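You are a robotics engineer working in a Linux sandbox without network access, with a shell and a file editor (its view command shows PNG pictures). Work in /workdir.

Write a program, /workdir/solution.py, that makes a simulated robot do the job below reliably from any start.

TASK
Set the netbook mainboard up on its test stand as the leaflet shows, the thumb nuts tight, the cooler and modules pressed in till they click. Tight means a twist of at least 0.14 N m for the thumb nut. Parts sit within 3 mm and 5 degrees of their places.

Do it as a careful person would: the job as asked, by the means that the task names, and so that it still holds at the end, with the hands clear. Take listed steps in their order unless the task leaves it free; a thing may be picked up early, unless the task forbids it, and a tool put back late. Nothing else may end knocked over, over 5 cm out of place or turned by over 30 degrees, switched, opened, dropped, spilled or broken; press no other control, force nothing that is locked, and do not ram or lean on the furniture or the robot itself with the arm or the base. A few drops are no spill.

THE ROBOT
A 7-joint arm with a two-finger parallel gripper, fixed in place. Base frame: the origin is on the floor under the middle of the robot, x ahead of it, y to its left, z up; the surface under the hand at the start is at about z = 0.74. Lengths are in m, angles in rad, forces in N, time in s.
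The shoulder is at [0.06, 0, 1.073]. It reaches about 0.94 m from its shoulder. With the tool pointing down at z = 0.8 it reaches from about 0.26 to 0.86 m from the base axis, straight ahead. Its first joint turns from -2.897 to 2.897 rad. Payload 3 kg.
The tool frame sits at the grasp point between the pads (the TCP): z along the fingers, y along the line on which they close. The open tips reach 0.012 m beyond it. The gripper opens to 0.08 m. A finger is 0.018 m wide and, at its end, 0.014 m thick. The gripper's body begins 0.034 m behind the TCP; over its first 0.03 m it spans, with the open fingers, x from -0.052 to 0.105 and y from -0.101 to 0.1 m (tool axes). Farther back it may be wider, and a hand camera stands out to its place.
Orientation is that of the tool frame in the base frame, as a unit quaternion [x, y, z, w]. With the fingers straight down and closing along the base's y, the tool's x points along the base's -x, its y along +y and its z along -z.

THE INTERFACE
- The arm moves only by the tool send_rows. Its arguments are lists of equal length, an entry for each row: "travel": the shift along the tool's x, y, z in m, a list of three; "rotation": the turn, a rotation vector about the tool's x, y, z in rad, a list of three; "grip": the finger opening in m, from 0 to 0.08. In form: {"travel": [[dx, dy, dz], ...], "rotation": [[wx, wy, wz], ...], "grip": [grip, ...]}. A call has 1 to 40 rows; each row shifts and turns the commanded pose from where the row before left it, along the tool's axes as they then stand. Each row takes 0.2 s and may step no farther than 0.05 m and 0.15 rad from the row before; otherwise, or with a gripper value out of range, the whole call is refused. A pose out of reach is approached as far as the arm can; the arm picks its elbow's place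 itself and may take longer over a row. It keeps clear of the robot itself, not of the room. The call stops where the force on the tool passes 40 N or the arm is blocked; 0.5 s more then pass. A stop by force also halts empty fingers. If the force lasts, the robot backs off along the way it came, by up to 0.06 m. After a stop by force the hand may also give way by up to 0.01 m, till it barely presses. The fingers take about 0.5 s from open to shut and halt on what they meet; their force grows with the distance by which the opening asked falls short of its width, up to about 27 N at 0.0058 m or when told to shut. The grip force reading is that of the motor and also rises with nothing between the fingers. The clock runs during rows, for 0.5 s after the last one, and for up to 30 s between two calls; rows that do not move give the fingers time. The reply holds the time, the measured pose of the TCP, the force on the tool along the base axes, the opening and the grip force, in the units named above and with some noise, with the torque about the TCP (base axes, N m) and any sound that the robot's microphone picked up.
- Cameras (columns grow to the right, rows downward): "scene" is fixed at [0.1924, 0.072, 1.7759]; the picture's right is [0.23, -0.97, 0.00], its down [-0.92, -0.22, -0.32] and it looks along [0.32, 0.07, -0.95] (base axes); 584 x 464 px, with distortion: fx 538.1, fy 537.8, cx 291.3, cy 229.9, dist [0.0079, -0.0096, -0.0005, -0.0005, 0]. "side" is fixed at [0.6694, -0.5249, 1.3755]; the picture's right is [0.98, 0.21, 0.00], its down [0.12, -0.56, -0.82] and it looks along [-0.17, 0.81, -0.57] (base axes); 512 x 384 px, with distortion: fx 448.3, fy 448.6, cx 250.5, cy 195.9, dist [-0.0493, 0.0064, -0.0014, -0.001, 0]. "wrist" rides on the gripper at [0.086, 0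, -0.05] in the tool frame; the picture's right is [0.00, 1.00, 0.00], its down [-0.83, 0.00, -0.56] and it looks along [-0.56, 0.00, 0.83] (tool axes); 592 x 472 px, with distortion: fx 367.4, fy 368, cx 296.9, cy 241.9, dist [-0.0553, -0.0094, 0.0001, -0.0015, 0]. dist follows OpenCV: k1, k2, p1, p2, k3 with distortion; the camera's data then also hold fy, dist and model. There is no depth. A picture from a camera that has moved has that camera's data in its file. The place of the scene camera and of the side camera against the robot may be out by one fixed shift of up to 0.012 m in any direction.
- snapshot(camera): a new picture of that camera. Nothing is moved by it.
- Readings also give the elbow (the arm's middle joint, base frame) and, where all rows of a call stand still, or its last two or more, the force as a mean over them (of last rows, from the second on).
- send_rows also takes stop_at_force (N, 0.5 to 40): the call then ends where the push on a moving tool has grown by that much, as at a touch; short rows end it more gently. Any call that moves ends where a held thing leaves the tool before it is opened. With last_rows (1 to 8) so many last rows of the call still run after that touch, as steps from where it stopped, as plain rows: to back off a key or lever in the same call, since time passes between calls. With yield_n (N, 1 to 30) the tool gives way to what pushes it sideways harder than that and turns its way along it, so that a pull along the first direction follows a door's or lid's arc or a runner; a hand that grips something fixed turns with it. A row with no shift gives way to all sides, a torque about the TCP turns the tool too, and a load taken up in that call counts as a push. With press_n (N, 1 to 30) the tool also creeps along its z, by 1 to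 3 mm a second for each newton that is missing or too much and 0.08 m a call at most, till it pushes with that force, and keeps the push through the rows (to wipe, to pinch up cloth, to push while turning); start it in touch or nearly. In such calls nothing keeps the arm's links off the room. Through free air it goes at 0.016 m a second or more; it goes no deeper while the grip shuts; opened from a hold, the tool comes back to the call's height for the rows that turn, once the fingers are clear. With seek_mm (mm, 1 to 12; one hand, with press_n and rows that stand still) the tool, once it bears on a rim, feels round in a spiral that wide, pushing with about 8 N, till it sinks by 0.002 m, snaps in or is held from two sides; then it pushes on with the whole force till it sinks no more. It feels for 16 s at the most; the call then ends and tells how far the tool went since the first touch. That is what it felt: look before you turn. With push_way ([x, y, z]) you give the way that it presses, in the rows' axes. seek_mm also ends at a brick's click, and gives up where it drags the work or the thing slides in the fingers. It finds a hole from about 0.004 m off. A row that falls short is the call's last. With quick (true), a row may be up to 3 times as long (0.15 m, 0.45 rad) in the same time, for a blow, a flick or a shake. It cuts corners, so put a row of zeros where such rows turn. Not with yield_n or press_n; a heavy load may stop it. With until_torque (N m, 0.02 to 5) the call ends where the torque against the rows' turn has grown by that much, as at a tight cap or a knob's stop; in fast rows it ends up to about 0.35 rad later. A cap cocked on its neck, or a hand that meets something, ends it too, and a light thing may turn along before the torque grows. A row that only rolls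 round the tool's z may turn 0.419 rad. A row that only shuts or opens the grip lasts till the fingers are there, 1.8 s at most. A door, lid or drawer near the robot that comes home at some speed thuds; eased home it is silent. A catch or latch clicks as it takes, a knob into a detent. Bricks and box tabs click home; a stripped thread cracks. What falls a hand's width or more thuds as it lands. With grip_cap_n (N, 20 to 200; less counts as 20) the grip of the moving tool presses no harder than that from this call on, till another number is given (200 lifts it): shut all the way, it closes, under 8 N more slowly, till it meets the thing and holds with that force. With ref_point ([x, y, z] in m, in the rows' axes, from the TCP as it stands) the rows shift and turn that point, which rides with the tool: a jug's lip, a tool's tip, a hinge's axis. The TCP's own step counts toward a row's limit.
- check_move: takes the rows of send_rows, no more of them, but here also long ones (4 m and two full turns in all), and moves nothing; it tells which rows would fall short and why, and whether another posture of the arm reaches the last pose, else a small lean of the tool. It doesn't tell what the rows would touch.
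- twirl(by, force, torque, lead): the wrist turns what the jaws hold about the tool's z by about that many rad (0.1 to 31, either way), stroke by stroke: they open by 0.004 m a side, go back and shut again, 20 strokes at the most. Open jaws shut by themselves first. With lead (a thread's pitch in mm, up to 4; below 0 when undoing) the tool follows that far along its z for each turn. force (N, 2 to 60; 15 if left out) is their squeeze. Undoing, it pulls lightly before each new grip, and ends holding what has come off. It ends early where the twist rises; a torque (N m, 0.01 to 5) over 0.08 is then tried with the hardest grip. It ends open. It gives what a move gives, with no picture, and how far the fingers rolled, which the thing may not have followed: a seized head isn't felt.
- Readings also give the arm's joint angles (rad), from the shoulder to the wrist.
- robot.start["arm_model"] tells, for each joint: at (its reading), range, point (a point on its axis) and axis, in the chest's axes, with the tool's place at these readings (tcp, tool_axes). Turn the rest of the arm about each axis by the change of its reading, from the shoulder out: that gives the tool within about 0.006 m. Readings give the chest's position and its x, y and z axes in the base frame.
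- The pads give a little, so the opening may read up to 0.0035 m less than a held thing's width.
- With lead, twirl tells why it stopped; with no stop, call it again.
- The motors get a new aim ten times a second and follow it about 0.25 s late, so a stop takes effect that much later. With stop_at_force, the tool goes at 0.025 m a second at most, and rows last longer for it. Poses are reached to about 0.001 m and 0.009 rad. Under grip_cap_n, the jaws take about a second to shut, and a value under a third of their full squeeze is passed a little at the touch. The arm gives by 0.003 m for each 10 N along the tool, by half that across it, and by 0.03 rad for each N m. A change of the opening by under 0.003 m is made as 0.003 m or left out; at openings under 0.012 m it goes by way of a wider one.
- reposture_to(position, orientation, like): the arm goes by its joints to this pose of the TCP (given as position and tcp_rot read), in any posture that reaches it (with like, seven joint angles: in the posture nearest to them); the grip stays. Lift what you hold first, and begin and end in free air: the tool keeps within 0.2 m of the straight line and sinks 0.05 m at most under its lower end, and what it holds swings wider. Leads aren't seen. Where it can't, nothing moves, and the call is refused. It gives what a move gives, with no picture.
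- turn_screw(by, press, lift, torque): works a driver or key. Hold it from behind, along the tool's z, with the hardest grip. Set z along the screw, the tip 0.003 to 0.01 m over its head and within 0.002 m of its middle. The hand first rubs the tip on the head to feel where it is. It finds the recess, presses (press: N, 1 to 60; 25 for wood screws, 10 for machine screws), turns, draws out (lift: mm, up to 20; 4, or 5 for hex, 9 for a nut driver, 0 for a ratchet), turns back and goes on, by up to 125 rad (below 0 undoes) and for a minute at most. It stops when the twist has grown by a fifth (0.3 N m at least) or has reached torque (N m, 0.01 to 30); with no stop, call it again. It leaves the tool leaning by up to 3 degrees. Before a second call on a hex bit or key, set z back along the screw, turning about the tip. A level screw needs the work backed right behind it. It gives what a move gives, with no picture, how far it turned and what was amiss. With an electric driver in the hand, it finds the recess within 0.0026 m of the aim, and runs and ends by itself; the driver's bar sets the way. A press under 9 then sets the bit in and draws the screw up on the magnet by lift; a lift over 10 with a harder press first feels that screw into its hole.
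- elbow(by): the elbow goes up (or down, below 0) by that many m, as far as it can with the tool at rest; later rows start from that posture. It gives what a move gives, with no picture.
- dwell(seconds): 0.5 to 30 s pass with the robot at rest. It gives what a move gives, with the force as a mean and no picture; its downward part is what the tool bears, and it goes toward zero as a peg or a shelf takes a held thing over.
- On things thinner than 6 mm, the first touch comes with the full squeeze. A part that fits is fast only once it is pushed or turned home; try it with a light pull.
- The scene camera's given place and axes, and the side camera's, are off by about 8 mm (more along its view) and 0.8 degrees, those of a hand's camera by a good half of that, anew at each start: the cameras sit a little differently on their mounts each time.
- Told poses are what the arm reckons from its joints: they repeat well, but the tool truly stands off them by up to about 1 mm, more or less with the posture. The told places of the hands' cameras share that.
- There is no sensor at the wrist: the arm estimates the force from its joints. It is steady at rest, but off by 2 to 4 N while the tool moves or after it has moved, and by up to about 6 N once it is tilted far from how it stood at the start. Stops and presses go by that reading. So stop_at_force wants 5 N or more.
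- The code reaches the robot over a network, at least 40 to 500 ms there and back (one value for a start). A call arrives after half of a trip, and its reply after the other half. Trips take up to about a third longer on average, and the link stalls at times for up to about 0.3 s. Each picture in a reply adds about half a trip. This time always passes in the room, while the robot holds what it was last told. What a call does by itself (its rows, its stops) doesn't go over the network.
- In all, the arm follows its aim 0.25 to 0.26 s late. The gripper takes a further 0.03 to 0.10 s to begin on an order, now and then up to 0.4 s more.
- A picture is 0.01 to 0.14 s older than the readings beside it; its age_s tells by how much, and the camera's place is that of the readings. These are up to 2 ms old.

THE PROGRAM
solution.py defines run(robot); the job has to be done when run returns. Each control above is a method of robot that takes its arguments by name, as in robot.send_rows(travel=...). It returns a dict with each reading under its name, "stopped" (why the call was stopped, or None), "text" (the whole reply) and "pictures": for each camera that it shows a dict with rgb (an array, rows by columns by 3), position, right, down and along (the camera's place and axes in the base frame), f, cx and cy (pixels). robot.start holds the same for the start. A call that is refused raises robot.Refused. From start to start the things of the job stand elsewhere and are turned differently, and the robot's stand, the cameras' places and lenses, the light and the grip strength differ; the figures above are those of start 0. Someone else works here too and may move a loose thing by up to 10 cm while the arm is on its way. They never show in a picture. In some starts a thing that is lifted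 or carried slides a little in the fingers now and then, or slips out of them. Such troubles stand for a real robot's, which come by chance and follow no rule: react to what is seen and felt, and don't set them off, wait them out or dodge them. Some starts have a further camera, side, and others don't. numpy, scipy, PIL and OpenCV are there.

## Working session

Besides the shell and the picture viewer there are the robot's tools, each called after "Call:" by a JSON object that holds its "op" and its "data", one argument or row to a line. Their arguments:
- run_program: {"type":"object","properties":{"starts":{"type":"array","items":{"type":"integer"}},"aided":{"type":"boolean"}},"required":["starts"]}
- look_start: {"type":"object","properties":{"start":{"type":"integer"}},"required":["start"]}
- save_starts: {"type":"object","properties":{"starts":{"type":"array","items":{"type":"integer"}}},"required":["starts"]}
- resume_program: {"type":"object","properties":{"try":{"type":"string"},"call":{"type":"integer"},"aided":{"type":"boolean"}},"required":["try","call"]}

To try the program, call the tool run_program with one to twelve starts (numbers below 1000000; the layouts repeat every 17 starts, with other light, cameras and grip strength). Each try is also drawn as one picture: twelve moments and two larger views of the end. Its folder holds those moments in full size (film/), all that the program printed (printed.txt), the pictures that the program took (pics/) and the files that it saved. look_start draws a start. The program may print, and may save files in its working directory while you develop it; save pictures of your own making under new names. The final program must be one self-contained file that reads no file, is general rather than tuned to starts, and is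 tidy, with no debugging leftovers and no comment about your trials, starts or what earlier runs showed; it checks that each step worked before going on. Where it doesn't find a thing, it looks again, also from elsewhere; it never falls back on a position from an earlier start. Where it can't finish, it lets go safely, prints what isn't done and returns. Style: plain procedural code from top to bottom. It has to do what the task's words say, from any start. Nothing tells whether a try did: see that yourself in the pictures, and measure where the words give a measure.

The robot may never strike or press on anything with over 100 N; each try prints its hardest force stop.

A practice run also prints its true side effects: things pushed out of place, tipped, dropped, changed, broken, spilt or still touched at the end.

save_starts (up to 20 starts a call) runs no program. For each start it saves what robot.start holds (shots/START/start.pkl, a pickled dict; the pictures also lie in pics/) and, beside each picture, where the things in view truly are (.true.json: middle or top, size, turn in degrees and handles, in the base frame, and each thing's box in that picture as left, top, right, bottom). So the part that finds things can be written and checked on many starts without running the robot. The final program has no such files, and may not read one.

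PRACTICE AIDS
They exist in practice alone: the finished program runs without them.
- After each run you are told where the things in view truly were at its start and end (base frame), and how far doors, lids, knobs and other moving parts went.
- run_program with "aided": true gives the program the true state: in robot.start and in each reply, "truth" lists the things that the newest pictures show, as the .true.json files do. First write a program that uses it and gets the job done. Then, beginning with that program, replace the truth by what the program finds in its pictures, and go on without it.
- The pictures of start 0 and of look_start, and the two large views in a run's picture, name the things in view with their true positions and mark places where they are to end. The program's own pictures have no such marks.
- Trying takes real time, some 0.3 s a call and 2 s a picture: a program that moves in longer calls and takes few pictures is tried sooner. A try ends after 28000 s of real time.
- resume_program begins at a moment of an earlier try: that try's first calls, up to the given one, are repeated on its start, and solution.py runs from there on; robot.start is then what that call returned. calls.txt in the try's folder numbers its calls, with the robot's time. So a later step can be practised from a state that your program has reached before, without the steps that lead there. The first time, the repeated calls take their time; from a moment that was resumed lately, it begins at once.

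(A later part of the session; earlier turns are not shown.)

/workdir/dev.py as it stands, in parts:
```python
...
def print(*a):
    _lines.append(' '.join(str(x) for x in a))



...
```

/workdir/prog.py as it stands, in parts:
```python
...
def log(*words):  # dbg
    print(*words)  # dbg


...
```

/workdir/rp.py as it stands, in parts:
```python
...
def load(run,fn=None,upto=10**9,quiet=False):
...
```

```bash
cd /workdir && cat src/c_see.py src/d_stand.py src/e_survey.py
```

```text
# ---------------------------------------------------------------- pictures

def make_view(picture):
    axes = np.c_[picture["right"], picture["down"], picture["along"]]
    told = offset(np.r_[1000 * np.array(picture["position"]), Rotation.from_matrix(axes).as_rotvec()])
    image = picture["rgb"].astype(np.float32)
    return SimpleNamespace(image=image, told=told, pose=told, dist=picture.get("dist", np.zeros(5)),
                           focal=np.array([picture["f"], picture.get("fy", picture["f"])]),
                           centre=np.array([picture["cx"], picture["cy"]]),
                           free=np.ones(image.shape[:2], np.float32), edges=edge_map(image))


def edge_map(image):
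    """Sharp edges of any contrast as unit vectors at twice their angle, so that their sign drops out."""
    smooth = cv2.GaussianBlur(np.sqrt(image + 4), (0, 0), 0.7)
    slope = cv2.Scharr(smooth, -1, 1, 0) + 1j * cv2.Scharr(smooth, -1, 0, 1)
    detail = smooth - cv2.GaussianBlur(smooth, (0, 0), 2.5)
    edges = 1.5 * (slope * (cv2.Scharr(detail, -1, 1, 0) + 1j * cv2.Scharr(detail, -1, 0, 1))).sum(2)
    energy = (abs(slope) ** 2).sum(2)
    edges /= cv2.blur(cv2.dilate(energy, np.ones((5, 5))), (3, 3)) + 8 * np.median(energy) + 5
    return np.dstack([edges.real, edges.imag]).astype(np.float32)


def project(view, points):
    local = apply(inv(view.pose), points)
    depth = np.maximum(local[..., 2], 1.0)
    x, y = local[..., 0] / depth, local[..., 1] / depth
    k1, k2, p1, p2, _ = view.dist
    r = np.minimum(x * x + y * y, 2.0)
    gain = 1 + r * (k1 + r * k2)
    return np.stack([x * gain + 2 * p1 * x * y + p2 * (r + 2 * x * x),
                     y * gain + 2 * p2 * x * y + p1 * (r + 2 * y * y)], -1) * view.focal + view.centre


def sample(image, pixels):
    return cv2.remap(image, pixels.astype(np.float32), None, cv2.INTER_LINEAR)


def look():
    """A picture of the hand's camera, with the fingers masked out."""
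    view = make_view(job.robot.snapshot(camera="wrist")["pictures"]["wrist"])
    view.pose = view.told @ job.eye
    for side in (-1, 1):
        finger = [[x, side * (job.gap / 2 + y), z] for x in (-11, 11)
                  for y, z in ((-0.5, 13.5), (16, 13.5), (29, -20), (29, -40), (-0.5, -40))]
        pixels = project(view, apply(job.tool, finger)).astype(np.int32)
        cv2.fillConvexPoly(view.free, cv2.convexHull(pixels), 0)
    view.free = cv2.erode(view.free, np.ones((3, 3)), borderValue=0)
    return view


def grid(pose, width, depth, step):
    """Points on the xy plane of a pose; rows run along its y."""
    x, y = np.meshgrid(np.arange(-width / 2, width / 2 + step / 2, step),
                       np.arange(-depth / 2, depth / 2 + step / 2, step))
    return apply(pose, np.dstack([x, y, 0 * x]))


def best_rectangle(feature, step, width, depth):
    """Where a map is high within a rectangle and low around it: score, row and column, turn."""
    reach = int((np.hypot(width, depth) / 2 + 16) / step)
    y, x = np.mgrid[-reach:reach + 1, -reach:reach + 1] * step
    found = []
    for turn in np.radians(np.arange(0, 180, 3)):
        outside = np.maximum(abs(x * np.cos(turn) + y * np.sin(turn)) - width / 2,
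                             abs(y * np.cos(turn) - x * np.sin(turn)) - depth / 2)
        inner, rim = outside < 0, (outside > 0) & (outside < 16)
        scores = cv2.filter2D(feature, -1, (inner / inner.sum() - rim / rim.sum()).astype(np.float32))
        found.append((scores.max(), np.unravel_index(scores.argmax(), scores.shape), turn))
    return max(found)


def outline(view, shape, pose, spacing):
    """Visible points on the outlines of a shape's convex pieces, with their normals in the picture."""
    points, normals = [], []
    for corners in shape:
        pixels = project(view, apply(pose, corners))
        hull = cv2.convexHull(pixels.astype(np.float32), returnPoints=False).ravel()
        hull = np.r_[hull, hull[0]]
        sides = np.diff(pixels[hull], axis=0)
        way = np.r_[0, np.cumsum(norm(sides, axis=1) + 1e-6)]
        count = max(6, int(way[-1] / spacing))
        stops = (np.arange(count) + 0.5) * way[-1] / count
        points.append(np.stack([np.interp(stops, way, corners[hull, k]) for k in range(3)], -1))
        normals.append(unit(sides[np.searchsorted(way, stops) - 1]) @ [[0, 1], [-1, 0]])
    points, normals = np.vstack(points), np.vstack(normals)
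    seen = sample(view.free, project(view, apply(pose, points))[None])[0] > 0.99
    return points[seen], normals[seen]


def edge_strength(edges, pixels, normals):
    values = sample(edges, pixels)
    return values[..., 0] * (normals[:, 0] ** 2 - normals[:, 1] ** 2) + values[..., 1] * 2 * normals.prod(1)


def search(views, shape, pose, reach, pivot=None):
    """Tries a grid of poses; reach holds the largest shifts and turns along the pivot's axes."""
    pivot = pose if pivot is None else pivot
    density = max(view.focal[0] / norm(view.pose[:3, 3] - pose[:3, 3]) for view in views)
    step = max(1.5 / density, max(reach[:3]) / 12)
    size = norm(apply(inv(pivot) @ pose, np.vstack(shape)), axis=1).max()
    counts = np.ceil(np.array(reach) / step * [1, 1, 1, size, size, size]).astype(int)
    spans = [np.linspace(-r, r, 2 * n + 1) for r, n in zip(reach, counts)]
    shifts = np.stack(np.meshgrid(*spans[:3]), -1).reshape(-1, 3) @ pivot[:3, :3].T
    maps = [cv2.GaussianBlur(view.edges * view.free[..., None], (0, 0), 0.5 * step * density) for view in views]
    best = -np.inf, pose
    for turn in np.stack(np.meshgrid(*spans[3:]), -1).reshape(-1, 3):
        turned = pivot @ offset(np.r_[0, 0, 0, turn]) @ inv(pivot) @ pose
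        scores, count = np.zeros(len(shifts)), 1
        for view, edges in zip(views, maps):
            points, normals = outline(view, shape, turned, max(3, size * density / 12))
            if len(points):
                scores += edge_strength(edges, project(view, apply(turned, points) + shifts[:, None]), normals).sum(1)
                count += len(points)
        if scores.max() / count > best[0]:
            best = scores.max() / count, shifted(turned, shifts[scores.argmax()])
    return best[1]


def nearest_edges(view, shape, pose, window):
    """For the points of an outline: the nearest edge across it, and how clear that edge is."""
    points, normals = outline(view, shape, pose, 3)
    if not len(points):
        return points, normals, normals, np.zeros(0)
    pixels = project(view, apply(pose, points))
    steps = np.arange(-4, 4.1, 0.25)[:, None]
    strength = np.maximum(edge_strength(view.edges, pixels + steps[..., None] * normals, normals), 0)
    likely = strength * np.exp(-0.5 * (steps / window) ** 2)
    peak = strength * (abs(steps - steps[likely.argmax(0), 0]) < 1.3) + 1e-9
    return points, normals, pixels + ((peak * steps).sum(0) / peak.sum(0))[:, None] * normals, likely.max(0)


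def refine(views, shape, pose, slack, pivot=None):
    """Draws a pose onto the edges; slack tells how far it may be off. Gives it with the share that fits."""
    pivot = pose if pivot is None else pivot
    slack, values = np.array(slack, float), np.zeros(6)

    def posed(trial):
        return pivot @ offset(trial * slack) @ inv(pivot) @ pose

    def errors(trial):
        now = posed(trial)
        return np.concatenate([((project(view, apply(now, points)) - pixels) * normals).sum(1) * clear
                               for view, points, normals, pixels, clear in pairs] + [0.1 * trial] * 30)

    for window in (2.5, 1.5, 1.5):
        pairs = [(view, *nearest_edges(view, shape, posed(values), window)) for view in views]
        values = least_squares(errors, values, loss="soft_l1", f_scale=0.3, xtol=1e-4, ftol=1e-4).x
    clear = np.concatenate([nearest_edges(view, shape, posed(values), 1.0)[3] for view in views])
    return posed(values), clear.sum() / (len(clear) + 8)


def locate(views, shape, pose, reach, turn):
    """The pose of a thing that stands near a guess, and how well it fits."""
    views = [view for view in views if len(outline(view, shape, pose, 6)[0]) > 3]
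    if not views:
        return pose, 0.0
    pose = search(views, shape, pose, (reach, reach, 0, 0, 0, turn))
    return refine(views, shape, pose, (3, 3, 0.3, 0, 0, min(turn, 0.1)))


# ---------------------------------------------------------------- the stand and the camera's mount

SCREWS = np.array([[x, y, 0.0] for x in (-86, 86) for y in (-66, 66)])


def guess_stand(view, around):
    """The dark, colourless patch of a picture that is most like the stand's plate."""
    points = grid(frame(around[0], around[1], TABLE_HEIGHT + 5), 1000, 1000, 4)
    pixels = project(view, points)
    seen = sample(view.free, pixels) > 0.99
    colour = np.log(sample(cv2.blur(view.image, (3, 3)), pixels) + 8)
    green = colour @ [-0.5, 1, -0.5]
    colour -= np.median(colour[seen & (green >= np.percentile(green[seen], 75))], axis=0)
    plate = np.clip(-4 * colour.mean(2), 0, 1) * np.clip(colour @ [7, -14, 7], 0, 1)
    _, cell, turn = best_rectangle(np.where(seen, plate, 0.4).astype(np.float32), 4, 189, 149)
    return frame(*points[cell][:2], TABLE_HEIGHT + PLATE_HEIGHT, turn)


def find_screws(view, stand, reach):
    """Pairs of a screw of the stand and its pixel."""
    y, x = np.mgrid[-28:29, -28:29] * 0.2
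    ring = cv2.GaussianBlur(((np.hypot(x, y) < 4.1) & (np.hypot(x, y) > 1.3)).astype(np.float32), (0, 0), 2.5)
    found = []
    for screw in SCREWS:
        points = grid(stand @ frame(*screw), 2 * reach + 12, 2 * reach + 12, 0.2)
        pixels = project(view, points)
        scores = cv2.matchTemplate(sample(view.image.mean(2), pixels), ring, cv2.TM_CCOEFF_NORMED)
        scores *= cv2.erode(sample(view.free, pixels), np.ones((45, 45)))[28:-28, 28:-28]
        if scores.max() > 0.75:
            found.append((screw, pixels[28:-28, 28:-28][np.unravel_index(scores.argmax(), scores.shape)]))
    return found


def adjust(views, reach):
    """Fits the stand's pose and the camera's seat on its mount to the screws; gives their errors in pixels."""
    seen = [(view, screw, pixel) for view in views for screw, pixel in find_screws(view, job.stand, reach)]
    level = TABLE_HEIGHT + PLATE_HEIGHT

    def errors(values):
        job.eye, job.stand = offset(values[:6]), frame(*values[6:])
        for view in views:
            view.pose = view.told @ job.eye
        misses = [project(view, apply(job.stand, screw)) - pixel for view, screw, pixel in seen]
        return np.concatenate(misses + [values[:6] / [20, 20, 20, 0.04, 0.04, 0.04], [(values[8] - level) / 2]])

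    start = np.r_[difference(np.eye(4), job.eye), job.stand[:3, 3], heading(job.stand)]
    scale = [1, 1, 1, 0.005, 0.005, 0.005, 1, 1, 1, 0.005]
    for spread in (3.0, 0.4):
        start = least_squares(errors, start, x_scale=scale, loss="cauchy", f_scale=spread).x
    return norm(errors(start)[:2 * len(seen)].reshape(-1, 2), axis=1)


def find_stand():
    scene = make_view(job.robot.start["pictures"]["scene"])
    vantages = [guess_stand(scene, (550, 150))[:3, 3]]
    vantages += [SHOULDER + [520 * np.cos(a), 520 * np.sin(a), 0] for a in (0.6, 0.0, 1.2, -0.6, -1.2)]
    for point in vantages:
        for _ in range(2):
            radius = np.clip(norm((point - SHOULDER)[:2]) - 100, 360, 700)
            yaw = bearing(point)
            travel(hand_pose(SHOULDER + [radius * np.cos(yaw), radius * np.sin(yaw), -20], yaw))
            view = look()
            job.stand, job.eye = guess_stand(view, point), np.eye(4)
            point = job.stand[:3, 3]
            if (adjust([view], 12) < 1.5).sum() >= 3:
                lettering = [sample(view.image, project(view, grid(job.stand @ frame(y=y), 100, 8, 1))).mean()
                             for y in (-64, 64)]
                job.stand = job.stand @ frame(yaw=pi * (lettering[1] > lettering[0]))
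                return view
    raise Trouble("the test stand was not found")


def calibrate(first_view):
    """Looks at the stand's screws from all round and at several heights and leans."""
    views = [first_view]
    middle = job.stand[:3, 3]
    spins = [wrap(heading(job.stand) + k * pi / 2 - bearing(middle), 0.785) for k in range(4)]
    for yaw in np.clip(sorted(spins), -1.75, 3.3) + bearing(middle):
        ahead = np.array([np.cos(yaw), np.sin(yaw), 0])
        sideways = abs(np.cos(yaw - heading(job.stand))) > 0.7
        for height, back, tilt in ((165, 25, 0.0), (115, 15, 0.0), (130, 50, 0.3), (110, 15, -0.4)):
            pose = hand_pose(middle + height * UP - back * ahead, yaw, tilt)
            if comfort(pose) > 0.05 and not (tilt and sideways):
                travel(pose)
                views.append(look())
        adjust(views, 14)
    misses = adjust(views, 3)
    if (misses < 1.0).sum() < 16:
        raise Trouble("the hand's camera could not be calibrated on the stand")
    job.table = job.stand[2, 3] - PLATE_HEIGHT
    job.things = [new_thing("stand", job.stand, fitted=True)]
    log('stand', job.stand[:3, 3], np.degrees(heading(job.stand)).round(2), (difference(np.eye(4), job.eye) * [1, 1, 1, 1e3, 1e3, 1e3]).round(1), len(views), len(misses), np.median(misses).round(2), misses.max().round(1))  # dbg


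# ---------------------------------------------------------------- finding the loose things

SURVEY_STEP = 2.0
# For each thing: the colour that marks it, the size of that patch, its level, the turns to try, and how many there are.
LOOSE = {
    "leaflet": ("paper", 420, 80, 0, (0, pi), 1),
    "board": ("blue", 156, 108, 24, (0, pi), 1),
    "rack": ("dark", 92, 170, 0, (0, pi), 1),
    "heat sink": ("warm", 42, 42, 0, SQUARE[:2], 1),
    "fan": ("dark", 42, 42, 0, (0, pi / 8, pi / 4, -pi / 8), 1),
    "nut": ("warm", 19, 19, 0, (0,), 4),
    "spacer": ("white", 12, 12, 0, (0,), 4),
}


def survey_views(turn):
    views = []
    for x, y in ((0, 110), (-260, 110), (-260, -130), (0, -130), (260, -130), (260, 110)):
        target = apply(job.stand, (x, y, 0))
        yaws = heading(job.stand) + pi / 2 + turn + np.array([0, 0.5, -0.5, 1, -1, 1.5, -1.5, 2, -2, 3])
        poses = [hand_pose(target + [-85 * np.cos(yaw), -85 * np.sin(yaw), 285 if turn else 262], yaw) for yaw in yaws]
        pose = max(poses, key=lambda pose: min(comfort(pose), 0.15))
        if comfort(pose) > 0:
            travel(pose)
            views.append(look())
    return views


def colour_maps(views, points):
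    """A plan of the table from above, split into the colours of the things. Also gives the table's extent."""
    total, weights = 0, 1e-9
    for view in views:
        pixels = project(view, points)
        weight = (sample(view.free, pixels) * unit(view.pose[:3, 3] - points)[..., 2] ** 10)[..., None]
        total, weights = total + weight * sample(cv2.blur(view.image, (2, 2)), pixels), weights + weight
    colour = np.log(total / weights + 6)
    green = np.minimum(colour[..., 1] - colour[..., 0], colour[..., 1] - colour[..., 2])
    colour -= np.median(colour[green > np.percentile(green, 70)], axis=0)
    red, blue, light = colour[..., 0] - colour[..., 1], colour[..., 2] - colour[..., 1], colour.mean(2)

    bare = cv2.erode((cv2.blur(np.hypot(red, blue), (3, 3)) < 0.08).astype(np.uint8), np.ones((7, 7)))
    labels = cv2.connectedComponents(bare)[1]
    large = np.flatnonzero(np.bincount(labels.ravel())[1:] > 1500) + 1
    table = np.zeros_like(bare)
    cv2.fillConvexPoly(table, cv2.convexHull(cv2.findNonZero(np.isin(labels, large).astype(np.uint8))), 1)

    def above(values, low, span):
        return np.clip((values - low) / span, 0, 1)

    warm, cold = above(red - blue, 0.2, 0.25), above(blue - red, 0.25, 0.25)
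    grey = above(red + blue, 0.05, 0.12) * (1 - warm)
    maps = {"warm": warm, "blue": cold, "dark": above(-light, 0.35, 0.3) * (1 - cold) * (1 - warm),
            "white": grey * above(light, -0.1, 0.3), "paper": np.maximum(grey, cold)}
    return {name: (values * cv2.dilate(table, np.ones((13, 13)))).astype(np.float32)
            for name, values in maps.items()}, table


def racked_shape(name):
    return [np.maximum(piece, [-99, -99, 6]) for piece in SHAPES[name]]


def slot_pose(rack, x, y):
    return rack @ frame(x, y + 0.5, 4, roll=0.05)


def full_shape(name):
    """The rack is told from its reverse by what still stands in it."""
    if name != "rack":
        return SHAPES[name]
    return SHAPES[name] + [apply(slot_pose(np.eye(4), x, y), piece) for item, x, y in job.racked
                           for piece in racked_shape(item)]


def survey(views):
    """Finds everything that is not yet fitted."""
    points = grid(job.stand @ frame(0, 10, -2), 840, 600, SURVEY_STEP)
    maps, table = colour_maps(views, points)
    job.bare = points[cv2.erode(table, np.ones((31, 31)), borderValue=0) > 0]
    job.things = [thing for thing in job.things if thing.fitted]

    def strike_out(pose, width, depth):
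        x, y, _ = np.moveaxis(apply(inv(pose), points), -1, 0)
        for values in maps.values():
            values[(abs(x) < width / 2) & (abs(y) < depth / 2)] = 0

    strike_out(job.stand, 197, 157)
    for name, (colour, width, depth, level, turns, count) in LOOSE.items():
        wanted = count - sum(thing.name == name for thing in job.things)
        for _ in range(wanted + 2):
            if wanted == 0:
                break
            match, cell, turn = best_rectangle(maps[colour], SURVEY_STEP, width, depth)
            if match < 0.2:
                break
            guesses = [frame(*points[cell][:2], job.table + level, heading(job.stand) + turn + extra) for extra in turns]
            pose, fit = max((locate(views, full_shape(name), guess, 14, 0 if len(turns) == 1 else 0.2 if width < 50 else 0.06)
                             for guess in guesses), key=lambda result: result[1])
            log(' ', name, apply(inv(job.stand), pose[:3, 3]).round(0), np.degrees(wrap(heading(pose) - heading(job.stand))).round(), 'match %.2f fit %.2f' % (match, fit))  # dbg
            if fit < 0.2:
                maps[colour][max(cell[0] - 8, 0):cell[0] + 8, max(cell[1] - 8, 0):cell[1] + 8] = 0
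                continue
            wanted -= 1
            job.things.append(new_thing(name, pose))
            if name == "leaflet":
                strike_out(pose @ frame(y=150), 450, 390)
            else:
                strike_out(pose, width + 16, depth + 16)
            if name == "rack":
                job.things += [new_thing(slot[0], slot_pose(pose, *slot[1:]), slot=slot) for slot in job.racked]
```

```bash
cd /workdir && cat src/f_handle.py src/g_steps.py src/z_run.py; cat rp.py; cat t3.py
```

```text
# ---------------------------------------------------------------- picking up and setting down

def merit(pose, width, margins, points):
    """How well the hand fits at a pose and on the way down to it (below 0: not at all), and the opening for it."""
    ease = min(comfort(pose), comfort(shifted(pose, 70 * UP)))
    if ease < 0:
        return ease, 0
    points = points[norm(points - pose[:3, 3], axis=1) < 330]
    room, opening = max((min(clearance(pose, width + 2 * margin, points), 2 * margin), width + 2 * margin)
                        for margin in margins)
    return min(ease / 0.12, room / 5, 1) * (1 + 0.005 * min(room, 12) + 0.1 * min(ease, 0.4)), min(opening, 80)


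def best_seat(thing, hold, seats):
    """Of the seats that look alike, the one where the hand fits best."""
    points = obstacles(without=thing)
    rated = [(merit(seat @ inv(hold), GRIPS[thing.name][0], (3,), points)[0]
              - 0.03 * abs(stance(seat @ inv(hold))[6] - stance(thing.pose @ inv(hold))[6]), seat) for seat in seats]
    return max(rated, key=lambda pair: pair[0])


def plan_grasp(thing, seats):
    """The grasp, relative to the thing, its opening, and whether it serves to seat the thing without a regrasp."""
    width, centre, yaws = GRIPS[thing.name]
    points = obstacles(without=thing)
    margins = (3.3,) if thing.name == "board" else (6, 3)
    grasps = []
    for tilt in (0, -0.1, 0.1, -0.2, 0.2, -0.3, 0.3, -0.4, -0.5, -0.6, -0.7, -0.8):
        height = 15 if tilt and thing.name == "nut" else centre[2]
        height += 12.2 * (np.cos(tilt) - 1) + 9 * abs(np.sin(tilt))
        for yaw in yaws:
            grasp = hand_pose((centre[0], centre[1], height), yaw, tilt)
            value, opening = merit(thing.pose @ grasp, width, margins, points)
            if value > 0:
                spin = stance(thing.pose @ grasp)[6]
                grasps.append((value - abs(tilt) - 0.01 * abs(spin), tilt, grasp, opening))
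        if sum(entry[0] > 1 for entry in grasps) > 3:
            break
    plans = []
    for value, tilt, grasp, opening in sorted(grasps, key=lambda entry: -entry[0])[:10]:
        fits = best_seat(thing, inv(grasp), seats)[0]
        direct = fits > 0 and abs(tilt) <= (0 if thing.name == "nut" else 0.41)
        if direct or thing.slot is None:
            plans.append((value + 0.3 * fits * direct, grasp, opening, direct))
    if not plans:
        raise Trouble(f"there is no room to grasp the {thing.name}")
    return max(plans, key=lambda plan: plan[0])[1:]


def sight(thing, view):
    """Finds the thing again in a close picture; tells whether it is there."""
    if thing.slot is None:
        pose, fit = locate([view], SHAPES[thing.name], thing.pose, 10, 0 if GRIPS[thing.name][2] is ROUND else 0.15)
    else:
        rack = next(other for other in job.things if other.name == "rack")
        rack.pose, fit = locate([view], full_shape("rack"), rack.pose, 6, 0.04)
        for other in job.things:
            if other.slot is not None:
                other.pose = slot_pose(rack.pose, *other.slot[1:])
        pose, fit = refine([view], racked_shape(thing.name), thing.pose, (0.5, 0.5, 0.3, 0.04, 0.01, 0.01))
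    log('  sight', thing.name, difference(thing.pose, pose) * [1, 1, 1, 57, 57, 57], 'fit %.2f' % fit)  # dbg
    if fit > 0.25:
        thing.pose = pose
    return fit > 0.25


def descend(goal, step=4.0, force=8):
    """Goes to a pose below, stopping at a touch; tells whether it got there."""
    return move(goal, step, stop_at_force=force)


def pick_up(thing, seats):
    """Grasps and lifts a thing. Tells whether the grasp serves to seat it."""
    for _ in range(3):
        grasp, opening, direct = plan_grasp(thing, seats)
        expected = thing.pose
        job.opening = opening
        travel(shifted(thing.pose @ grasp, 55 * UP))
        above = look()
        if not sight(thing, above):
            raise Trouble(f"the {thing.name} is not where it was")
        if norm(difference(expected, thing.pose) * [1, 1, 1, 40, 40, 40]) < 4:
            break
    log('  grasp tilt %.1f spin %.2f open %.0f direct %s' % (np.arcsin(norm(grasp[:2, 2])), stance(thing.pose @ grasp)[6], opening, direct), 'q', job.reading["joint angles"])  # dbg
    goal = thing.pose @ grasp
    move(shifted(goal, UP * (job.aim[2, 3] - goal[2, 3])))
    if not descend(goal) and job.tool[2, 3] > goal[2, 3] + 2:
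        raise Trouble(f"the hand was blocked on its way to the {thing.name}")
    shape = SHAPES[thing.name] if thing.slot is None else racked_shape(thing.name)
    slack = (2, 2, 1, 0, 0, 0.03) if thing.slot is None else (0.7, 1, 0.5, 0.04, 0.005, 0.01)
    pose, fit = refine([above, look()], shape, thing.pose, slack)
    log('  close', difference(thing.pose, pose) * [1, 1, 1, 57, 57, 57], 'fit %.2f' % fit, 'tool', difference(goal, job.tool)[:3])  # dbg
    thing.pose = pose
    set_fingers(0)
    if abs(job.gap - GRIPS[thing.name][0]) > 3:
        raise Trouble(f"the fingers missed the {thing.name}")
    hold = inv(job.tool) @ thing.pose
    hold[1, 3] -= apply(hold, GRIPS[thing.name][1])[1]
    job.held, job.hold = thing, hold
    log('  gap %.1f' % job.gap, difference(inv(grasp), hold) * [1, 1, 1, 57, 57, 57])  # dbg
    move(shifted(job.aim, 12 * UP), 2)
    if thing.slot is not None:
        job.racked.remove(thing.slot)
        thing.slot = None
    job.things = [other for other in job.things if other is not thing]
    return direct


def check_hold():
    if abs(job.gap - GRIPS[job.held.name][0]) > 3:
        raise Trouble(f"the {job.held.name} slipped out of the fingers")


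def measure_hold():
    """Sees how the held part sits in the fingers now."""
    view, shape = look(), SHAPES[job.held.name]
    expected = job.tool @ job.hold
    near, near_fit = refine([view], shape, expected, (0.5, 0.3, 0.5, 0.005, 0.01, 0.01), job.tool)
    far = search([view], shape, expected, (7, 0, 9, 0, 0.25, 0), job.tool)
    far, far_fit = refine([view], shape, far, (2, 0.3, 2, 0.005, 0.05, 0.01), job.tool)
    log('  hold near', difference(job.tool, near @ inv(job.hold)) * [1, 1, 1, 57, 57, 57], '%.2f' % near_fit, 'far', difference(job.tool, far @ inv(job.hold)) * [1, 1, 1, 57, 57, 57], '%.2f' % far_fit)  # dbg
    job.hold = inv(job.tool) @ (far if far_fit > near_fit + 0.06 else near)


def height_over(seat):
    return (job.tool @ job.hold)[2, 3] - seat[2, 3]


def bring_over(seats, height):
    """Carries the held part to a little above its seat; gives the seat chosen."""
    seat = best_seat(job.held, job.hold, seats)[1]
    travel(seat @ inv(job.hold))
    check_hold()
    descend(shifted(seat, UP * (height + 10)) @ inv(job.hold))
    check_hold()
    measure_hold()
    return seat


def lower(seat, height, nudge):
    """Lowers the held part from a height onto its seat, off to the side by a nudge; gives the height left."""
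    target = shifted(seat @ inv(job.hold), apply(frame(yaw=heading(job.aim)), (*nudge, 0)))
    descend(shifted(target, UP * (height + 5)), 3)
    descend(shifted(target, UP * (height + 2)), 1.5)
    error = (target - job.tool)[:3, 3] * [1, 1, 0]
    descend(shifted(target, 0.7 * error - 1.5 * UP), 1.2, 7)
    check_hold()
    log('  lower', nudge, 'err', error[:2], 'end', (job.tool - target)[:3, 3], 'F', job.reading["ft_force"], bool(job.reading["stopped"]))  # dbg
    return height_over(seat)


def let_go():
    """Takes the load off, opens a little and rises; the thing is then taken to be where it was held."""
    thing = job.held
    move(job.tool, loaded=True)
    thing.pose = job.tool @ job.hold
    set_fingers(min(80, GRIPS[thing.name][0] + 7))
    job.held = None
    job.things.append(thing)
    move(shifted(job.aim, 55 * UP), 8)
    return thing


def set_aside():
    """Stands the held thing on a free spot of the table that the upright hand can reach."""
    spots = job.bare[::37]
    spots = spots[abs(norm((spots - SHOULDER)[:, :2], axis=1) - 560) < 170]
    points = obstacles()[::3]
    room = np.array([norm((points - spot)[:, :2], axis=1).min() for spot in spots])
    order = np.argsort(norm(spots - job.tool[:3, 3], axis=1) - 8 * np.minimum(room, 75))
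    turn = heading(job.tool @ job.hold) - bearing(job.tool[:3, 3])
    seats = [frame(x, y, job.table, turn + bearing((x, y))) for x, y, _ in spots[order[:200:4]]]
    seat = bring_over(seats, 0)
    lower(seat, 0, (0, 0))
    let_go().pose = seat


# ---------------------------------------------------------------- the steps of the leaflet

NUDGES = [(0, 0), (1.2, 0), (-1.2, 0), (0, 1.2), (0, -1.2), (2.4, 0), (-2.4, 0)]


def is_seated(thing, seat):
    pose, fit = refine([look()], SHAPES[thing.name], seat, (1.5, 1.5, 0.7, 0.01, 0.01, 0.01))
    log('  seated', difference(seat, pose) * [1, 1, 1, 57, 57, 57], 'fit %.2f' % fit)  # dbg
    thing.pose = pose
    return fit > 0.2 and norm(difference(seat, pose)[:3]) < 2.5


def slide_on(seats, stud_height):
    """Lets a spacer or the board down over the studs."""
    seat = bring_over(seats, stud_height)
    for nudge in NUDGES:
        if lower(seat, stud_height, nudge) < 2:
            return is_seated(let_go(), seat)
    return False


def screw_on(seats):
    """Sets a nut on its stud and turns it tight."""
    seat = bring_over(seats, 6.5)
    if not any(lower(seat, 6.5, nudge) < 5.6 for nudge in NUDGES):
        return False
    nut, job.held = job.held, None
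    job.things.append(nut)
    tight = False
    for _ in range(6):
        note(job.robot.twirl(by=31, force=15, torque=0.25, lead=0.8))
        job.aim, job.opening = job.tool, job.gap
        log('  twirl', (job.tool - seat)[:3, 3], job.reading["stopped"], job.reading.get("heard"))  # dbg
        tight = "torque asked" in (job.reading["stopped"] or "")
        if tight:
            break
    move(shifted(job.aim, 55 * UP), 8)
    return is_seated(nut, seat) and tight


def press_home(seats):
    """Pushes a part into its socket till it clicks."""
    seat = bring_over(seats, 11)
    for nudge in NUDGES:
        job.clicked = False
        lower(seat, 11, nudge)
        rest = job.reading["ft_force"][2]
        while not job.clicked and job.reading["ft_force"][2] - rest < 28 and height_over(seat) > -6:
            if not move(shifted(job.aim, -1.5 * UP), loaded=True):
                break
            check_hold()
        log('  press', (job.tool @ job.hold - seat)[:3, 3], job.reading["ft_force"], job.clicked)  # dbg
        if job.clicked:
            is_seated(let_go(), seat)
            return True
        move(shifted(job.tool, 12 * UP), 4)
        measure_hold()
    return False


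def fit_part(name, seats, finish):
    """Fetches a part and finishes it on its seat, looking for it anew whenever something goes wrong."""
    for attempt in range(6):
        try:
            loose = [thing for thing in job.things if thing.name == name and not thing.fitted]
            if not loose:
                raise Trouble(f"no {name} was found")
            thing = min(loose, key=lambda thing: thing.slot[2] if thing.slot else norm(thing.pose[:2, 3] - seats[0][:2, 3]))
            log(name, 't %.0f' % job.reading["t"], 'call', len(job.robot.log))  # dbg
            while not pick_up(thing, seats):
                set_aside()
            if finish(seats):
                thing.fitted = True
                return thing
            raise Trouble(f"the {name} did not go home")
        except Trouble as trouble:
            print(trouble)
            if job.held is not None and job.gap > 3:
                raise
            job.held = None
            set_fingers(80 if job.gap > 70 else job.gap + 6)
            move(raised(job.aim), 10)
            survey(survey_views(attempt * 1.3))
    raise Trouble(f"the {name} is not fitted")


def assemble():
    calibrate(find_stand())
    survey(survey_views(0))
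    for x, y in STUDS[::-1]:
        fit_part("spacer", [job.stand @ frame(x, y + 5, 0, yaw) for yaw in ROUND], lambda seats: slide_on(seats, 20.4))
    board = fit_part("board", [job.stand @ frame(0, 5, 14)], lambda seats: slide_on(seats, 8.4))
    for x, y in STUDS[::-1]:
        fit_part("nut", [job.stand @ frame(x, y + 5, 14, yaw) for yaw in ROUND], screw_on)
    views = []
    for turn in (0.5 * pi, pi):
        travel(hand_pose(board.pose[:3, 3] + 90 * UP, heading(board.pose) + turn))
        views.append(look())
    board.pose, fit = refine(views, SHAPES["board"], job.stand @ frame(0, 5, 14), (1, 1, 0.3, 0, 0, 0.01))
    log('board', difference(job.stand @ frame(0, 5, 14), board.pose) * [1, 1, 1, 57, 57, 57], fit)  # dbg
    for name, place, turns in PRESSED:
        fit_part(name, [board.pose @ place @ frame(yaw=turn) for turn in turns], press_home)


def log(*words):  # dbg
    print(*words)  # dbg


def run(robot):
    job.robot, job.clicked, job.opening, job.eye = robot, False, 80.0, np.eye(4)
    job.things, job.held, job.table, job.racked = [], None, TABLE_HEIGHT, list(RACK_SLOTS)
    note(robot.start)
    job.aim = job.tool
    try:
        assemble()
        print("The mainboard is set up.")
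    except Trouble as trouble:
        print("Not finished:", trouble)
    move(raised(job.aim), 10)
"offline replay: P=rp.load(run) runs the program on the log until it diverges; P.VIEWS holds the views"
import pickle,sys,importlib,numpy as np,traceback
import devprog as P
def load(run,fn=None,upto=10**9,quiet=False):
    old=pickle.load(open(f'/workdir/runs/{run}/log.pkl','rb'))
    P.VIEWS=[]
    if not hasattr(P,'_look'): P._look=P.look
    def look(*a,**k):
        v=P._look(*a,**k);v.call=len(P.job.robot.log)-1;v.tool=P.job.tool;v.gap=P.job.gap;P.VIEWS.append(v);return v
    P.look=look
    log=P._Log(None,old,upto)
    P.print=(lambda *a,**k:None) if quiet else print
    try: (fn or P._run)(log)
    except P._End as e:
        if not quiet: print(e)
    return P
if __name__=='__main__': load(sys.argv[1])
import pickle,numpy as np,cv2
from devprog import *
import devprog as P
from mont import mont
H0=offset(pickle.load(open('ba1.pkl','rb'))[0]*[1e3,1e3,1e3,1,1,1])
def old(run):
    out=[]
    for p,pos,R in pickle.load(open(f'runs/{run}/pics.pkl','rb')):
        v=make_view(p);v.pose=v.told@H0;v.tool=np.eye(4);v.tool[:3,:3]=R;v.tool[:3,3]=pos*1e3;out.append(v)
    return out
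def overlay(v,shape,pose,sc=3,pad=14,gam=.6,sp=3):
    pts,n,px,cl=nearest_edges(v,shape,pose,1.5)
    uv=project(v,apply(pose,pts))
    if not len(uv): return np.zeros((9,9,3),np.uint8)
    a=np.maximum(uv.min(0)-pad,0).astype(int);b=(uv.max(0)+pad).astype(int)
    im=(255*(v.image[a[1]:b[1],a[0]:b[0],::-1]/255)**gam).astype(np.uint8)
    if sc>20: sc=sc/max(im.shape[:2])
    im=cv2.resize(im,None,fx=sc,fy=sc,interpolation=cv2.INTER_CUBIC)
    for q,c in zip((uv-a+.5)*sc-.5,cl): cv2.circle(im,tuple(int(round(t*8)) for t in q),7,(0,255,0) if c>.3 else (0,0,255),-1,cv2.LINE_AA,3)
    return im
def fitdims(views,fn,x,n=4):
    "fn(x)->(shape,[pose per view])"
    x=np.array(x,float)
    for it in range(n):
        sh,ps=fn(x);D=[]
        for vi,(v,p) in enumerate(zip(views,ps)):
            for k,c in enumerate(sh):
                pts,nn,px,cl=nearest_edges(v,[c],p,2.5 if it==0 else 1.5)
                if len(pts):
                    # barycentric on nearest hull side
                    best=[]
                    I,J=np.triu_indices(len(c),1);d=c[J]-c[I];L=(d*d).sum(1)+1e-9
                    for q in pts:
                        t=np.clip(((q-c[I])*d).sum(1)/L,0,1);e=norm(c[I]+t[:,None]*d-q,axis=1)+1e-7*L;m=e.argmin();best.append((I[m],J[m],t[m]))
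                    b=np.array(best);D.append((vi,k,b[:,0].astype(int),b[:,1].astype(int),b[:,2:],nn,px,cl))
        x0=x.copy()
        def f(x):
            sh,ps=fn(x)
            return np.concatenate([((project(views[vi],apply(ps[vi],sh[k][i]*(1-t)+sh[k][j]*t))-px)*nn).sum(1)*cl for vi,k,i,j,t,nn,px,cl in D]+[.05*(x-x0)])
        x=least_squares(f,x,loss='soft_l1',f_scale=.3).x
    return x
if __name__=='__main__':
    W=old('005_start0');V=old('006_start0');A=old('007_start0');B=old('008_start0');C=old('010_start0')
    ims=[]
    for name,vs,g,turn in (('spacer',[W[16]],frame(324,210,740),0),('nut',[W[16]],frame(387,205,740),0),('heat sink',[W[15]],frame(839,192,740,1.3),.3),('heat sink',[C[0]],frame(839,192,740,1.3),.3),('fan',[W[13]],frame(676,65,740,.54),.3),('fan',[C[7]],frame(676,65,740,.54),.3),('board',[W[0]],frame(296,436,764,-.19),.1),('rack',[W[7]],frame(600,142,740,-.62),.1)):
        p,s=locate(vs,SHAPES[name],g,10,turn);print(name,p[:3,3],np.degrees(heading(p)).round(1),round(s,2));ims.append(overlay(vs[0],SHAPES[name],p,450))
    mont(ims,'tmp/a.png',4,1)
```

```bash
cd /workdir && cat runs/014_start17/out.txt | tail -60; python3 - <<'E'
import pickle,numpy as np
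L=pickle.load(open('runs/014_start17/log.pkl','rb'))
for i,(n,kw,r) in enumerate(L):
    if i<120 or i>150: continue
    if n=='snapshot': print(i,n); continue
    print(i,n,len(kw.get('travel',[])),{k:v for k,v in kw.items() if k not in('travel','rotation','grip')},r['t'],r['position'],r['finger_gap'],r['finger_force'],r['ft_force'],r['stopped'],r.get('heard'))
E
ls runs/014_start17 runs/014_start17/film
```

```text
  sight board [ 0.5  0.5 -0.2  0.   0.   0.1] fit 0.53
  grasp tilt 0.0 spin 0.35 open 48 direct True q [0.853, 0.302, 0.175, 2.393, -0.136, 0.454, -0.25]
  close [ 0.2 -0.   0.   0.   0.   0. ] fit 0.49 tool [-0.6 -0.5 -0.6]
  gap 41.2 [ 0.  -0.6 -0.2 -0.1 -0.2  0.1]
the board slipped out of the fingers
elbow [0.518, -0.216, -0.581, 2.443, -0.152, 0.885, -0.744] [0.517, -0.22, -0.579, 2.445, -0.155, 0.883, -0.738] 1.2 [-0.2  0.6 -0. ] None
elbow [0.641, 0.391, -0.483, 1.745, 0.202, 1.063, -0.698] [0.641, 0.389, -0.483, 1.749, 0.202, 1.059, -0.7] 1.2 [0.2 0.4 0.3] None
  leaflet [-25. 182.  -4.] 3.0 match 0.53 fit 0.50
  board [-162.  -42.   16.] -87.0 match 0.21 fit 0.09
  rack [194. -36.  -8.] 9.0 match 0.80 fit 0.47
  heat sink [327. 168.  -8.] 120.0 match 0.79 fit 0.48
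  fan [302. -36.  -8.] 166.0 match 0.71 fit 0.40
  nut [-114. -212.   -8.] 177.0 match 0.94 fit 0.51
  nut [  -2. -142.   -8.] 177.0 match 0.94 fit 0.55
  nut [ 342. -143.   -8.] 159.0 match 0.94 fit 0.51
  nut [ 365. -101.   -8.] 147.0 match 0.93 fit 0.47
no board was found
elbow [0.789, -0.435, -0.431, 2.585, -0.211, 0.965, -1.573] [0.449, -0.4, -0.098, 2.59, -0.045, 0.946, -1.702] 1.5 [-0.7 -0.   0. ] None
elbow [0.271, 0.091, -0.36, 2.061, 0.038, 1.0, -2.194] [0.271, 0.091, -0.36, 2.061, 0.038, 1.0, -2.194] 1.1 [ 0.  0. -0.] None
  leaflet [-26. 183.  -6.] 3.0 match 0.47 fit 0.47
  board [-148.  -30.   16.] -92.0 match 0.23 fit 0.10
  board [-148.  -30.   16.] -92.0 match 0.21 fit 0.10
  board [-148.  -30.   16.] -92.0 match 0.21 fit 0.10
  rack [193. -36.  -9.] 9.0 match 0.75 fit 0.43
  heat sink [327. 169. -10.] 119.0 match 0.92 fit 0.63
  fan [302. -37.  -8.] 166.0 match 0.69 fit 0.43
  nut [  -1. -142.   -8.] 168.0 match 0.95 fit 0.56
  nut [ 365. -101.   -8.] 177.0 match 0.93 fit 0.51
  nut [ 343. -143.   -8.] 177.0 match 0.93 fit 0.51
  nut [-113. -212.   -8.] 177.0 match 0.93 fit 0.53
no board was found
elbow [0.384, 0.824, -0.368, 0.969, 0.276, 1.391, -2.306] [0.209, 0.794, -0.049, 0.977, 0.038, 1.368, -2.22] 1.6 [0.2 0.2 0.2] None
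  leaflet [-16. 180.  -8.] 3.0 match 0.45 fit 0.55
  board [-138.  -37.   16.] -91.0 match 0.25 fit 0.10
  board [-138.  -37.   16.] -91.0 match 0.23 fit 0.10
  board [-138.  -37.   16.] -91.0 match 0.23 fit 0.10
  rack [194. -36.  -8.] 9.0 match 0.78 fit 0.44
  heat sink [327. 169.  -8.] 120.0 match 0.94 fit 0.69
  fan [302. -37.  -8.] 166.0 match 0.72 fit 0.41
  nut [ 343. -143.   -8.] 168.0 match 0.94 fit 0.55
  nut [  -1. -141.   -8.] 165.0 match 0.93 fit 0.53
  nut [ 365. -101.   -8.] 105.0 match 0.93 fit 0.56
  nut [-113. -212.   -8.] 105.0 match 0.93 fit 0.48
no board was found
elbow [0.745, 0.691, 0.461, 1.225, -0.3, 1.295, -2.991] [0.902, 0.656, 0.222, 1.229, -0.141, 1.274, -3.067] 1.5 [ 0.1  0.2 -0.3] None
elbow [0.892, -0.093, 0.365, 2.274, 0.037, 0.951, -3.447] [0.892, -0.091, 0.365, 2.272, 0.035, 0.953, -3.447] 1.1 [0.3 0.5 0.1] None
elbow [0.059, -0.639, 0.688, 2.653, 0.454, 1.059, 1.004] [0.578, -0.508, 0.19, 2.672, 0.115, 0.976, 1.272] 1.7 [-0.2 -0.1  0.1] None
^^^^^^^^^^^^^^^^^^^^^^^^^^^^^^^^^^^^^^^^^^^^^^^^^^^^^^^^^^^^^^^^^^^^^^^^^^^^^^^^^^^^^^^^^^^
  File "solution.py", line 460, in locate
    views = [view for view in views if len(outline(view, shape, pose, 6)[0]) > 3]
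                                           ~~~~~~~^^^^^^^^^^^^^^^^^^^^^^
  File "solution.py", line 392, in outline
    seen = sample(view.free, project(view, apply(pose, points))[None])[0] > 0.99
           ~~~~~~^^^^^^^^^^^^^^^^^^^^^^^^^^^^^^^^^^^^^^^^^^^^^^^^^^^^^
  File "solution.py", line 341, in sample
    return cv2.remap(image, pixels.astype(np.float32), None, cv2.INTER_LINEAR)
           ~~~~~~~~~^^^^^^^^^^^^^^^^^^^^^^^^^^^^^^^^^^^^^^^^^^^^^^^^^^^^^^^^^^
cv2.error: OpenCV(4.12.0) /io/opencv/modules/imgproc/src/imgwarp.cpp:1713: error: (-215:Assertion failed) dst.cols < SHRT_MAX && dst.rows < SHRT_MAX && src.cols < SHRT_MAX && src.rows < SHRT_MAX in function 'remap'


120 send_rows 4 {} 207.8 [0.415, 0.3245, 0.8341] 0.0122 26.2 [-0.8, -1.0, 0.1] None None
121 send_rows 10 {'stop_at_force': 8} 210.7 [0.4148, 0.3241, 0.7946] 0.0122 25.7 [-0.5, -0.6, 0.5] None None
122 snapshot
123 send_rows 2 {'stop_at_force': 8} 212.5 [0.4148, 0.3239, 0.7892] 0.0122 26.4 [-0.1, -0.4, 0.5] None None
124 send_rows 3 {'stop_at_force': 8} 214.0 [0.4148, 0.324, 0.7862] 0.0122 26.1 [-0.3, -0.9, 1.0] None None
125 send_rows 20 {'stop_at_force': 7} 218.9 [0.415, 0.3235, 0.7636] 0.0122 26.0 [-0.8, -0.7, 3.4] None None
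126 send_rows 1 {} 220.0 [0.415, 0.3235, 0.7636] 0.0122 25.9 [-0.8, -0.6, 3.2] None None
127 send_rows 1 {} 221.5 [0.415, 0.3235, 0.7635] 0.0192 0.2 [-0.3, -0.1, 0.5] None None
128 send_rows 7 {} 223.8 [0.4151, 0.3241, 0.8189] 0.0192 0.0 [0.3, -0.3, -1.2] None None
129 snapshot
130 send_rows 1 {} 225.5 [0.415, 0.324, 0.8337] 0.0482 0.0 [0.7, -0.4, -0.3] None None
131 send_rows 5 {} 227.4 [0.3126, 0.432, 0.8339] 0.0482 0.0 [-0.8, -0.1, -0.4] None None
132 snapshot
133 send_rows 1 {} 229.3 [0.3132, 0.4325, 0.8338] 0.0482 0.2 [-1.2, -0.5, 0.3] None None
134 send_rows 14 {'stop_at_force': 8} 232.9 [0.3138, 0.4326, 0.7793] 0.0482 0.0 [-0.5, -0.8, 0.9] None None
135 snapshot
136 send_rows 1 {} 235.3 [0.3138, 0.4325, 0.7789] 0.0412 26.3 [-0.6, -1.0, 0.7] None None
137 send_rows 7 {} 237.6 [0.3137, 0.4318, 0.7911] 0.0412 26.0 [-1.0, -0.9, -1.1] None None
138 send_rows 4 {} 239.2 [0.3136, 0.432, 0.8361] 0.0412 26.2 [-0.2, 0.0, -0.6] None None
139 send_rows 6 {} 241.4 [0.4958, 0.3002, 0.836] 0.0 19.9 [0.2, -0.8, 0.4] stopped in row 6: the held thing left the tool; the commanded pose is now the measured one None
140 send_rows 1 {} 242.7 [0.4957, 0.3003, 0.836] 0.006 0.1 [0.3, -0.8, 0.1] None None
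141 send_rows 1 {} 243.8 [0.4957, 0.3003, 0.836] 0.006 0.2 [0.3, -0.9, 0.1] None None
142 send_rows 5 {} 245.6 [0.5053, 0.3213, 1.0114] 0.006 0.1 [-0.2, 0.1, -0.1] None None
143 snapshot
144 send_rows 8 {} 248.7 [0.3214, 0.505, 1.0106] 0.006 0.0 [-0.1, -0.5, 0.7] None None
145 snapshot
146 send_rows 7 {} 251.8 [0.1514, 0.3352, 1.0107] 0.006 0.1 [0.2, -0.1, 0.5] None None
147 snapshot
148 send_rows 13 {} 255.8 [0.3355, 0.1514, 1.0104] 0.006 0.0 [-0.1, 0.6, -0.7] None None
149 snapshot
150 send_rows 9 {} 259.0 [0.5194, -0.0328, 1.0101] 0.006 0.0 [-0.7, 0.0, 0.4] None None
runs/014_start17:
calls.txt
film
film.png
log.pkl
out.txt
pics
printed.txt
solution.py

runs/014_start17/film:
00_0s.png
01_23s.png
02_40s.png
03_67s.png
04_96s.png
05_115s.png
06_149s.png
07_180s.png
08_224s.png
09_281s.png
10_330s.png
11_391s.png
```

```bash
cd /workdir && cat mont.py; ls runs/014_start17/pics | tail -40 | head -20; python3 - <<'E'
import cv2,numpy as np
a=[cv2.imread(f'runs/014_start17/pics/{n}_wrist.png') for n in ('135','143')]
b=cv2.imread('runs/014_start17/film/09_281s.png');print(b.shape)
b=cv2.resize(b,(1184,int(b.shape[0]*1184/b.shape[1])))
cv2.imwrite('tmp/a.png',np.vstack([np.hstack(a),b]))
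E
```

```text
import sys,cv2,numpy as np
def mont(files,out,cols=3,scale=1.0,labels=None):
    ims=[cv2.imread(f) if isinstance(f,str) else f for f in files]
    ims=[cv2.resize(i,None,fx=scale,fy=scale,interpolation=cv2.INTER_CUBIC) for i in ims]
    h=max(i.shape[0] for i in ims);w=max(i.shape[1] for i in ims)
    rows=(len(ims)+cols-1)//cols
    M=np.zeros((rows*h,cols*w,3),np.uint8)
    for k,i in enumerate(ims):
        r,c=divmod(k,cols)
        i=i.copy()
        t=labels[k] if labels else (files[k][-28:] if isinstance(files[k],str) else str(k))
        cv2.putText(i,t,(3,12),0,0.4,(0,255,255),1)
        M[r*h:r*h+i.shape[0],c*w:c*w+i.shape[1]]=i
    cv2.imwrite(out,M)
if __name__=='__main__':
    mont(sys.argv[4:],sys.argv[1],int(sys.argv[2]),float(sys.argv[3]))
184_wrist.json
184_wrist.png
189_wrist.json
189_wrist.png
193_wrist.json
193_wrist.png
196_wrist.json
196_wrist.png
198_wrist.json
198_wrist.png
202_wrist.json
202_wrist.png
207_wrist.json
207_wrist.png
209_wrist.json
209_wrist.png
214_wrist.json
214_wrist.png
216_wrist.json
216_wrist.png
(400, 640, 3)
```

View /workdir/tmp/a.png

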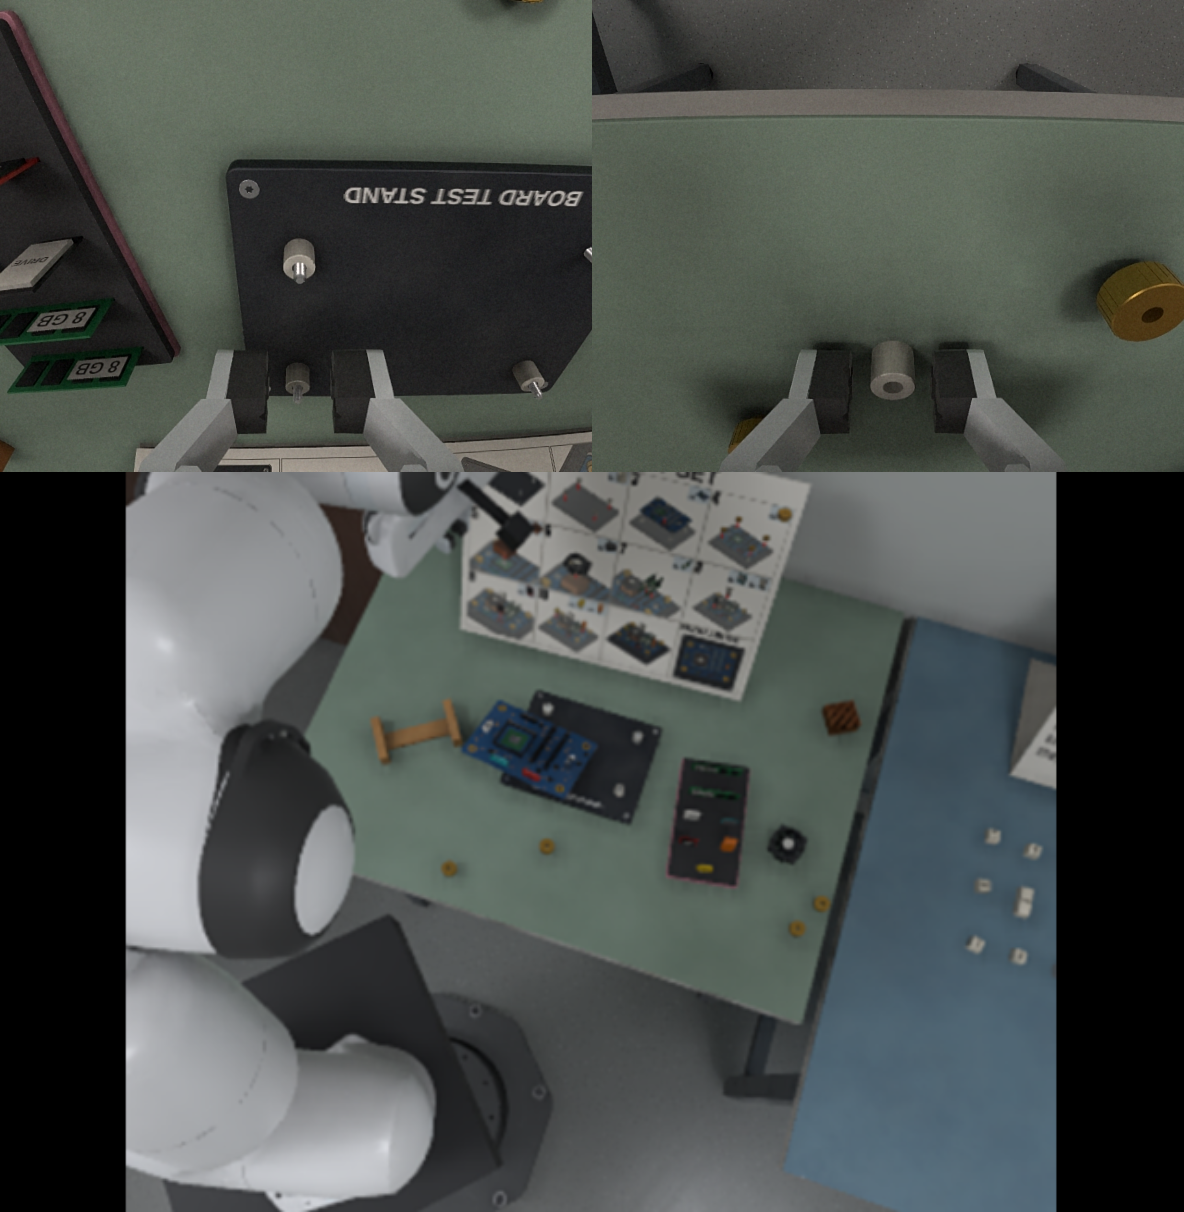

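```bash
cd /workdir && head -5 runs/014_start17/calls.txt; grep -n "" runs/014_start17/calls.txt | sed -n 150,160p | cut -c1-150; python3 - <<'E'
import re
p='src/c_see.py';s=open(p).read()
s=s.replace("count = max(6, int(way[-1] / spacing))","count = int(np.clip(way[-1] / spacing, 6, 600))")
open(p,'w').write(s)
E
./build
```

```text
1 4.1 s send_rows
2 5.7 s elbow
3 6.8 s send_rows
4 7.1 s snapshot
5 10.8 s send_rows
150:150 259.0 s send_rows
151:151 260.2 s elbow
152:152 261.3 s send_rows
153:153 261.7 s snapshot
154:154 264.3 s send_rows
155:155 265.5 s elbow
156:156 266.5 s send_rows
157:157 266.9 s snapshot
158:158 274.1 s send_rows
159:159 275.2 s send_rows
160:160 278.2 s send_rows
```

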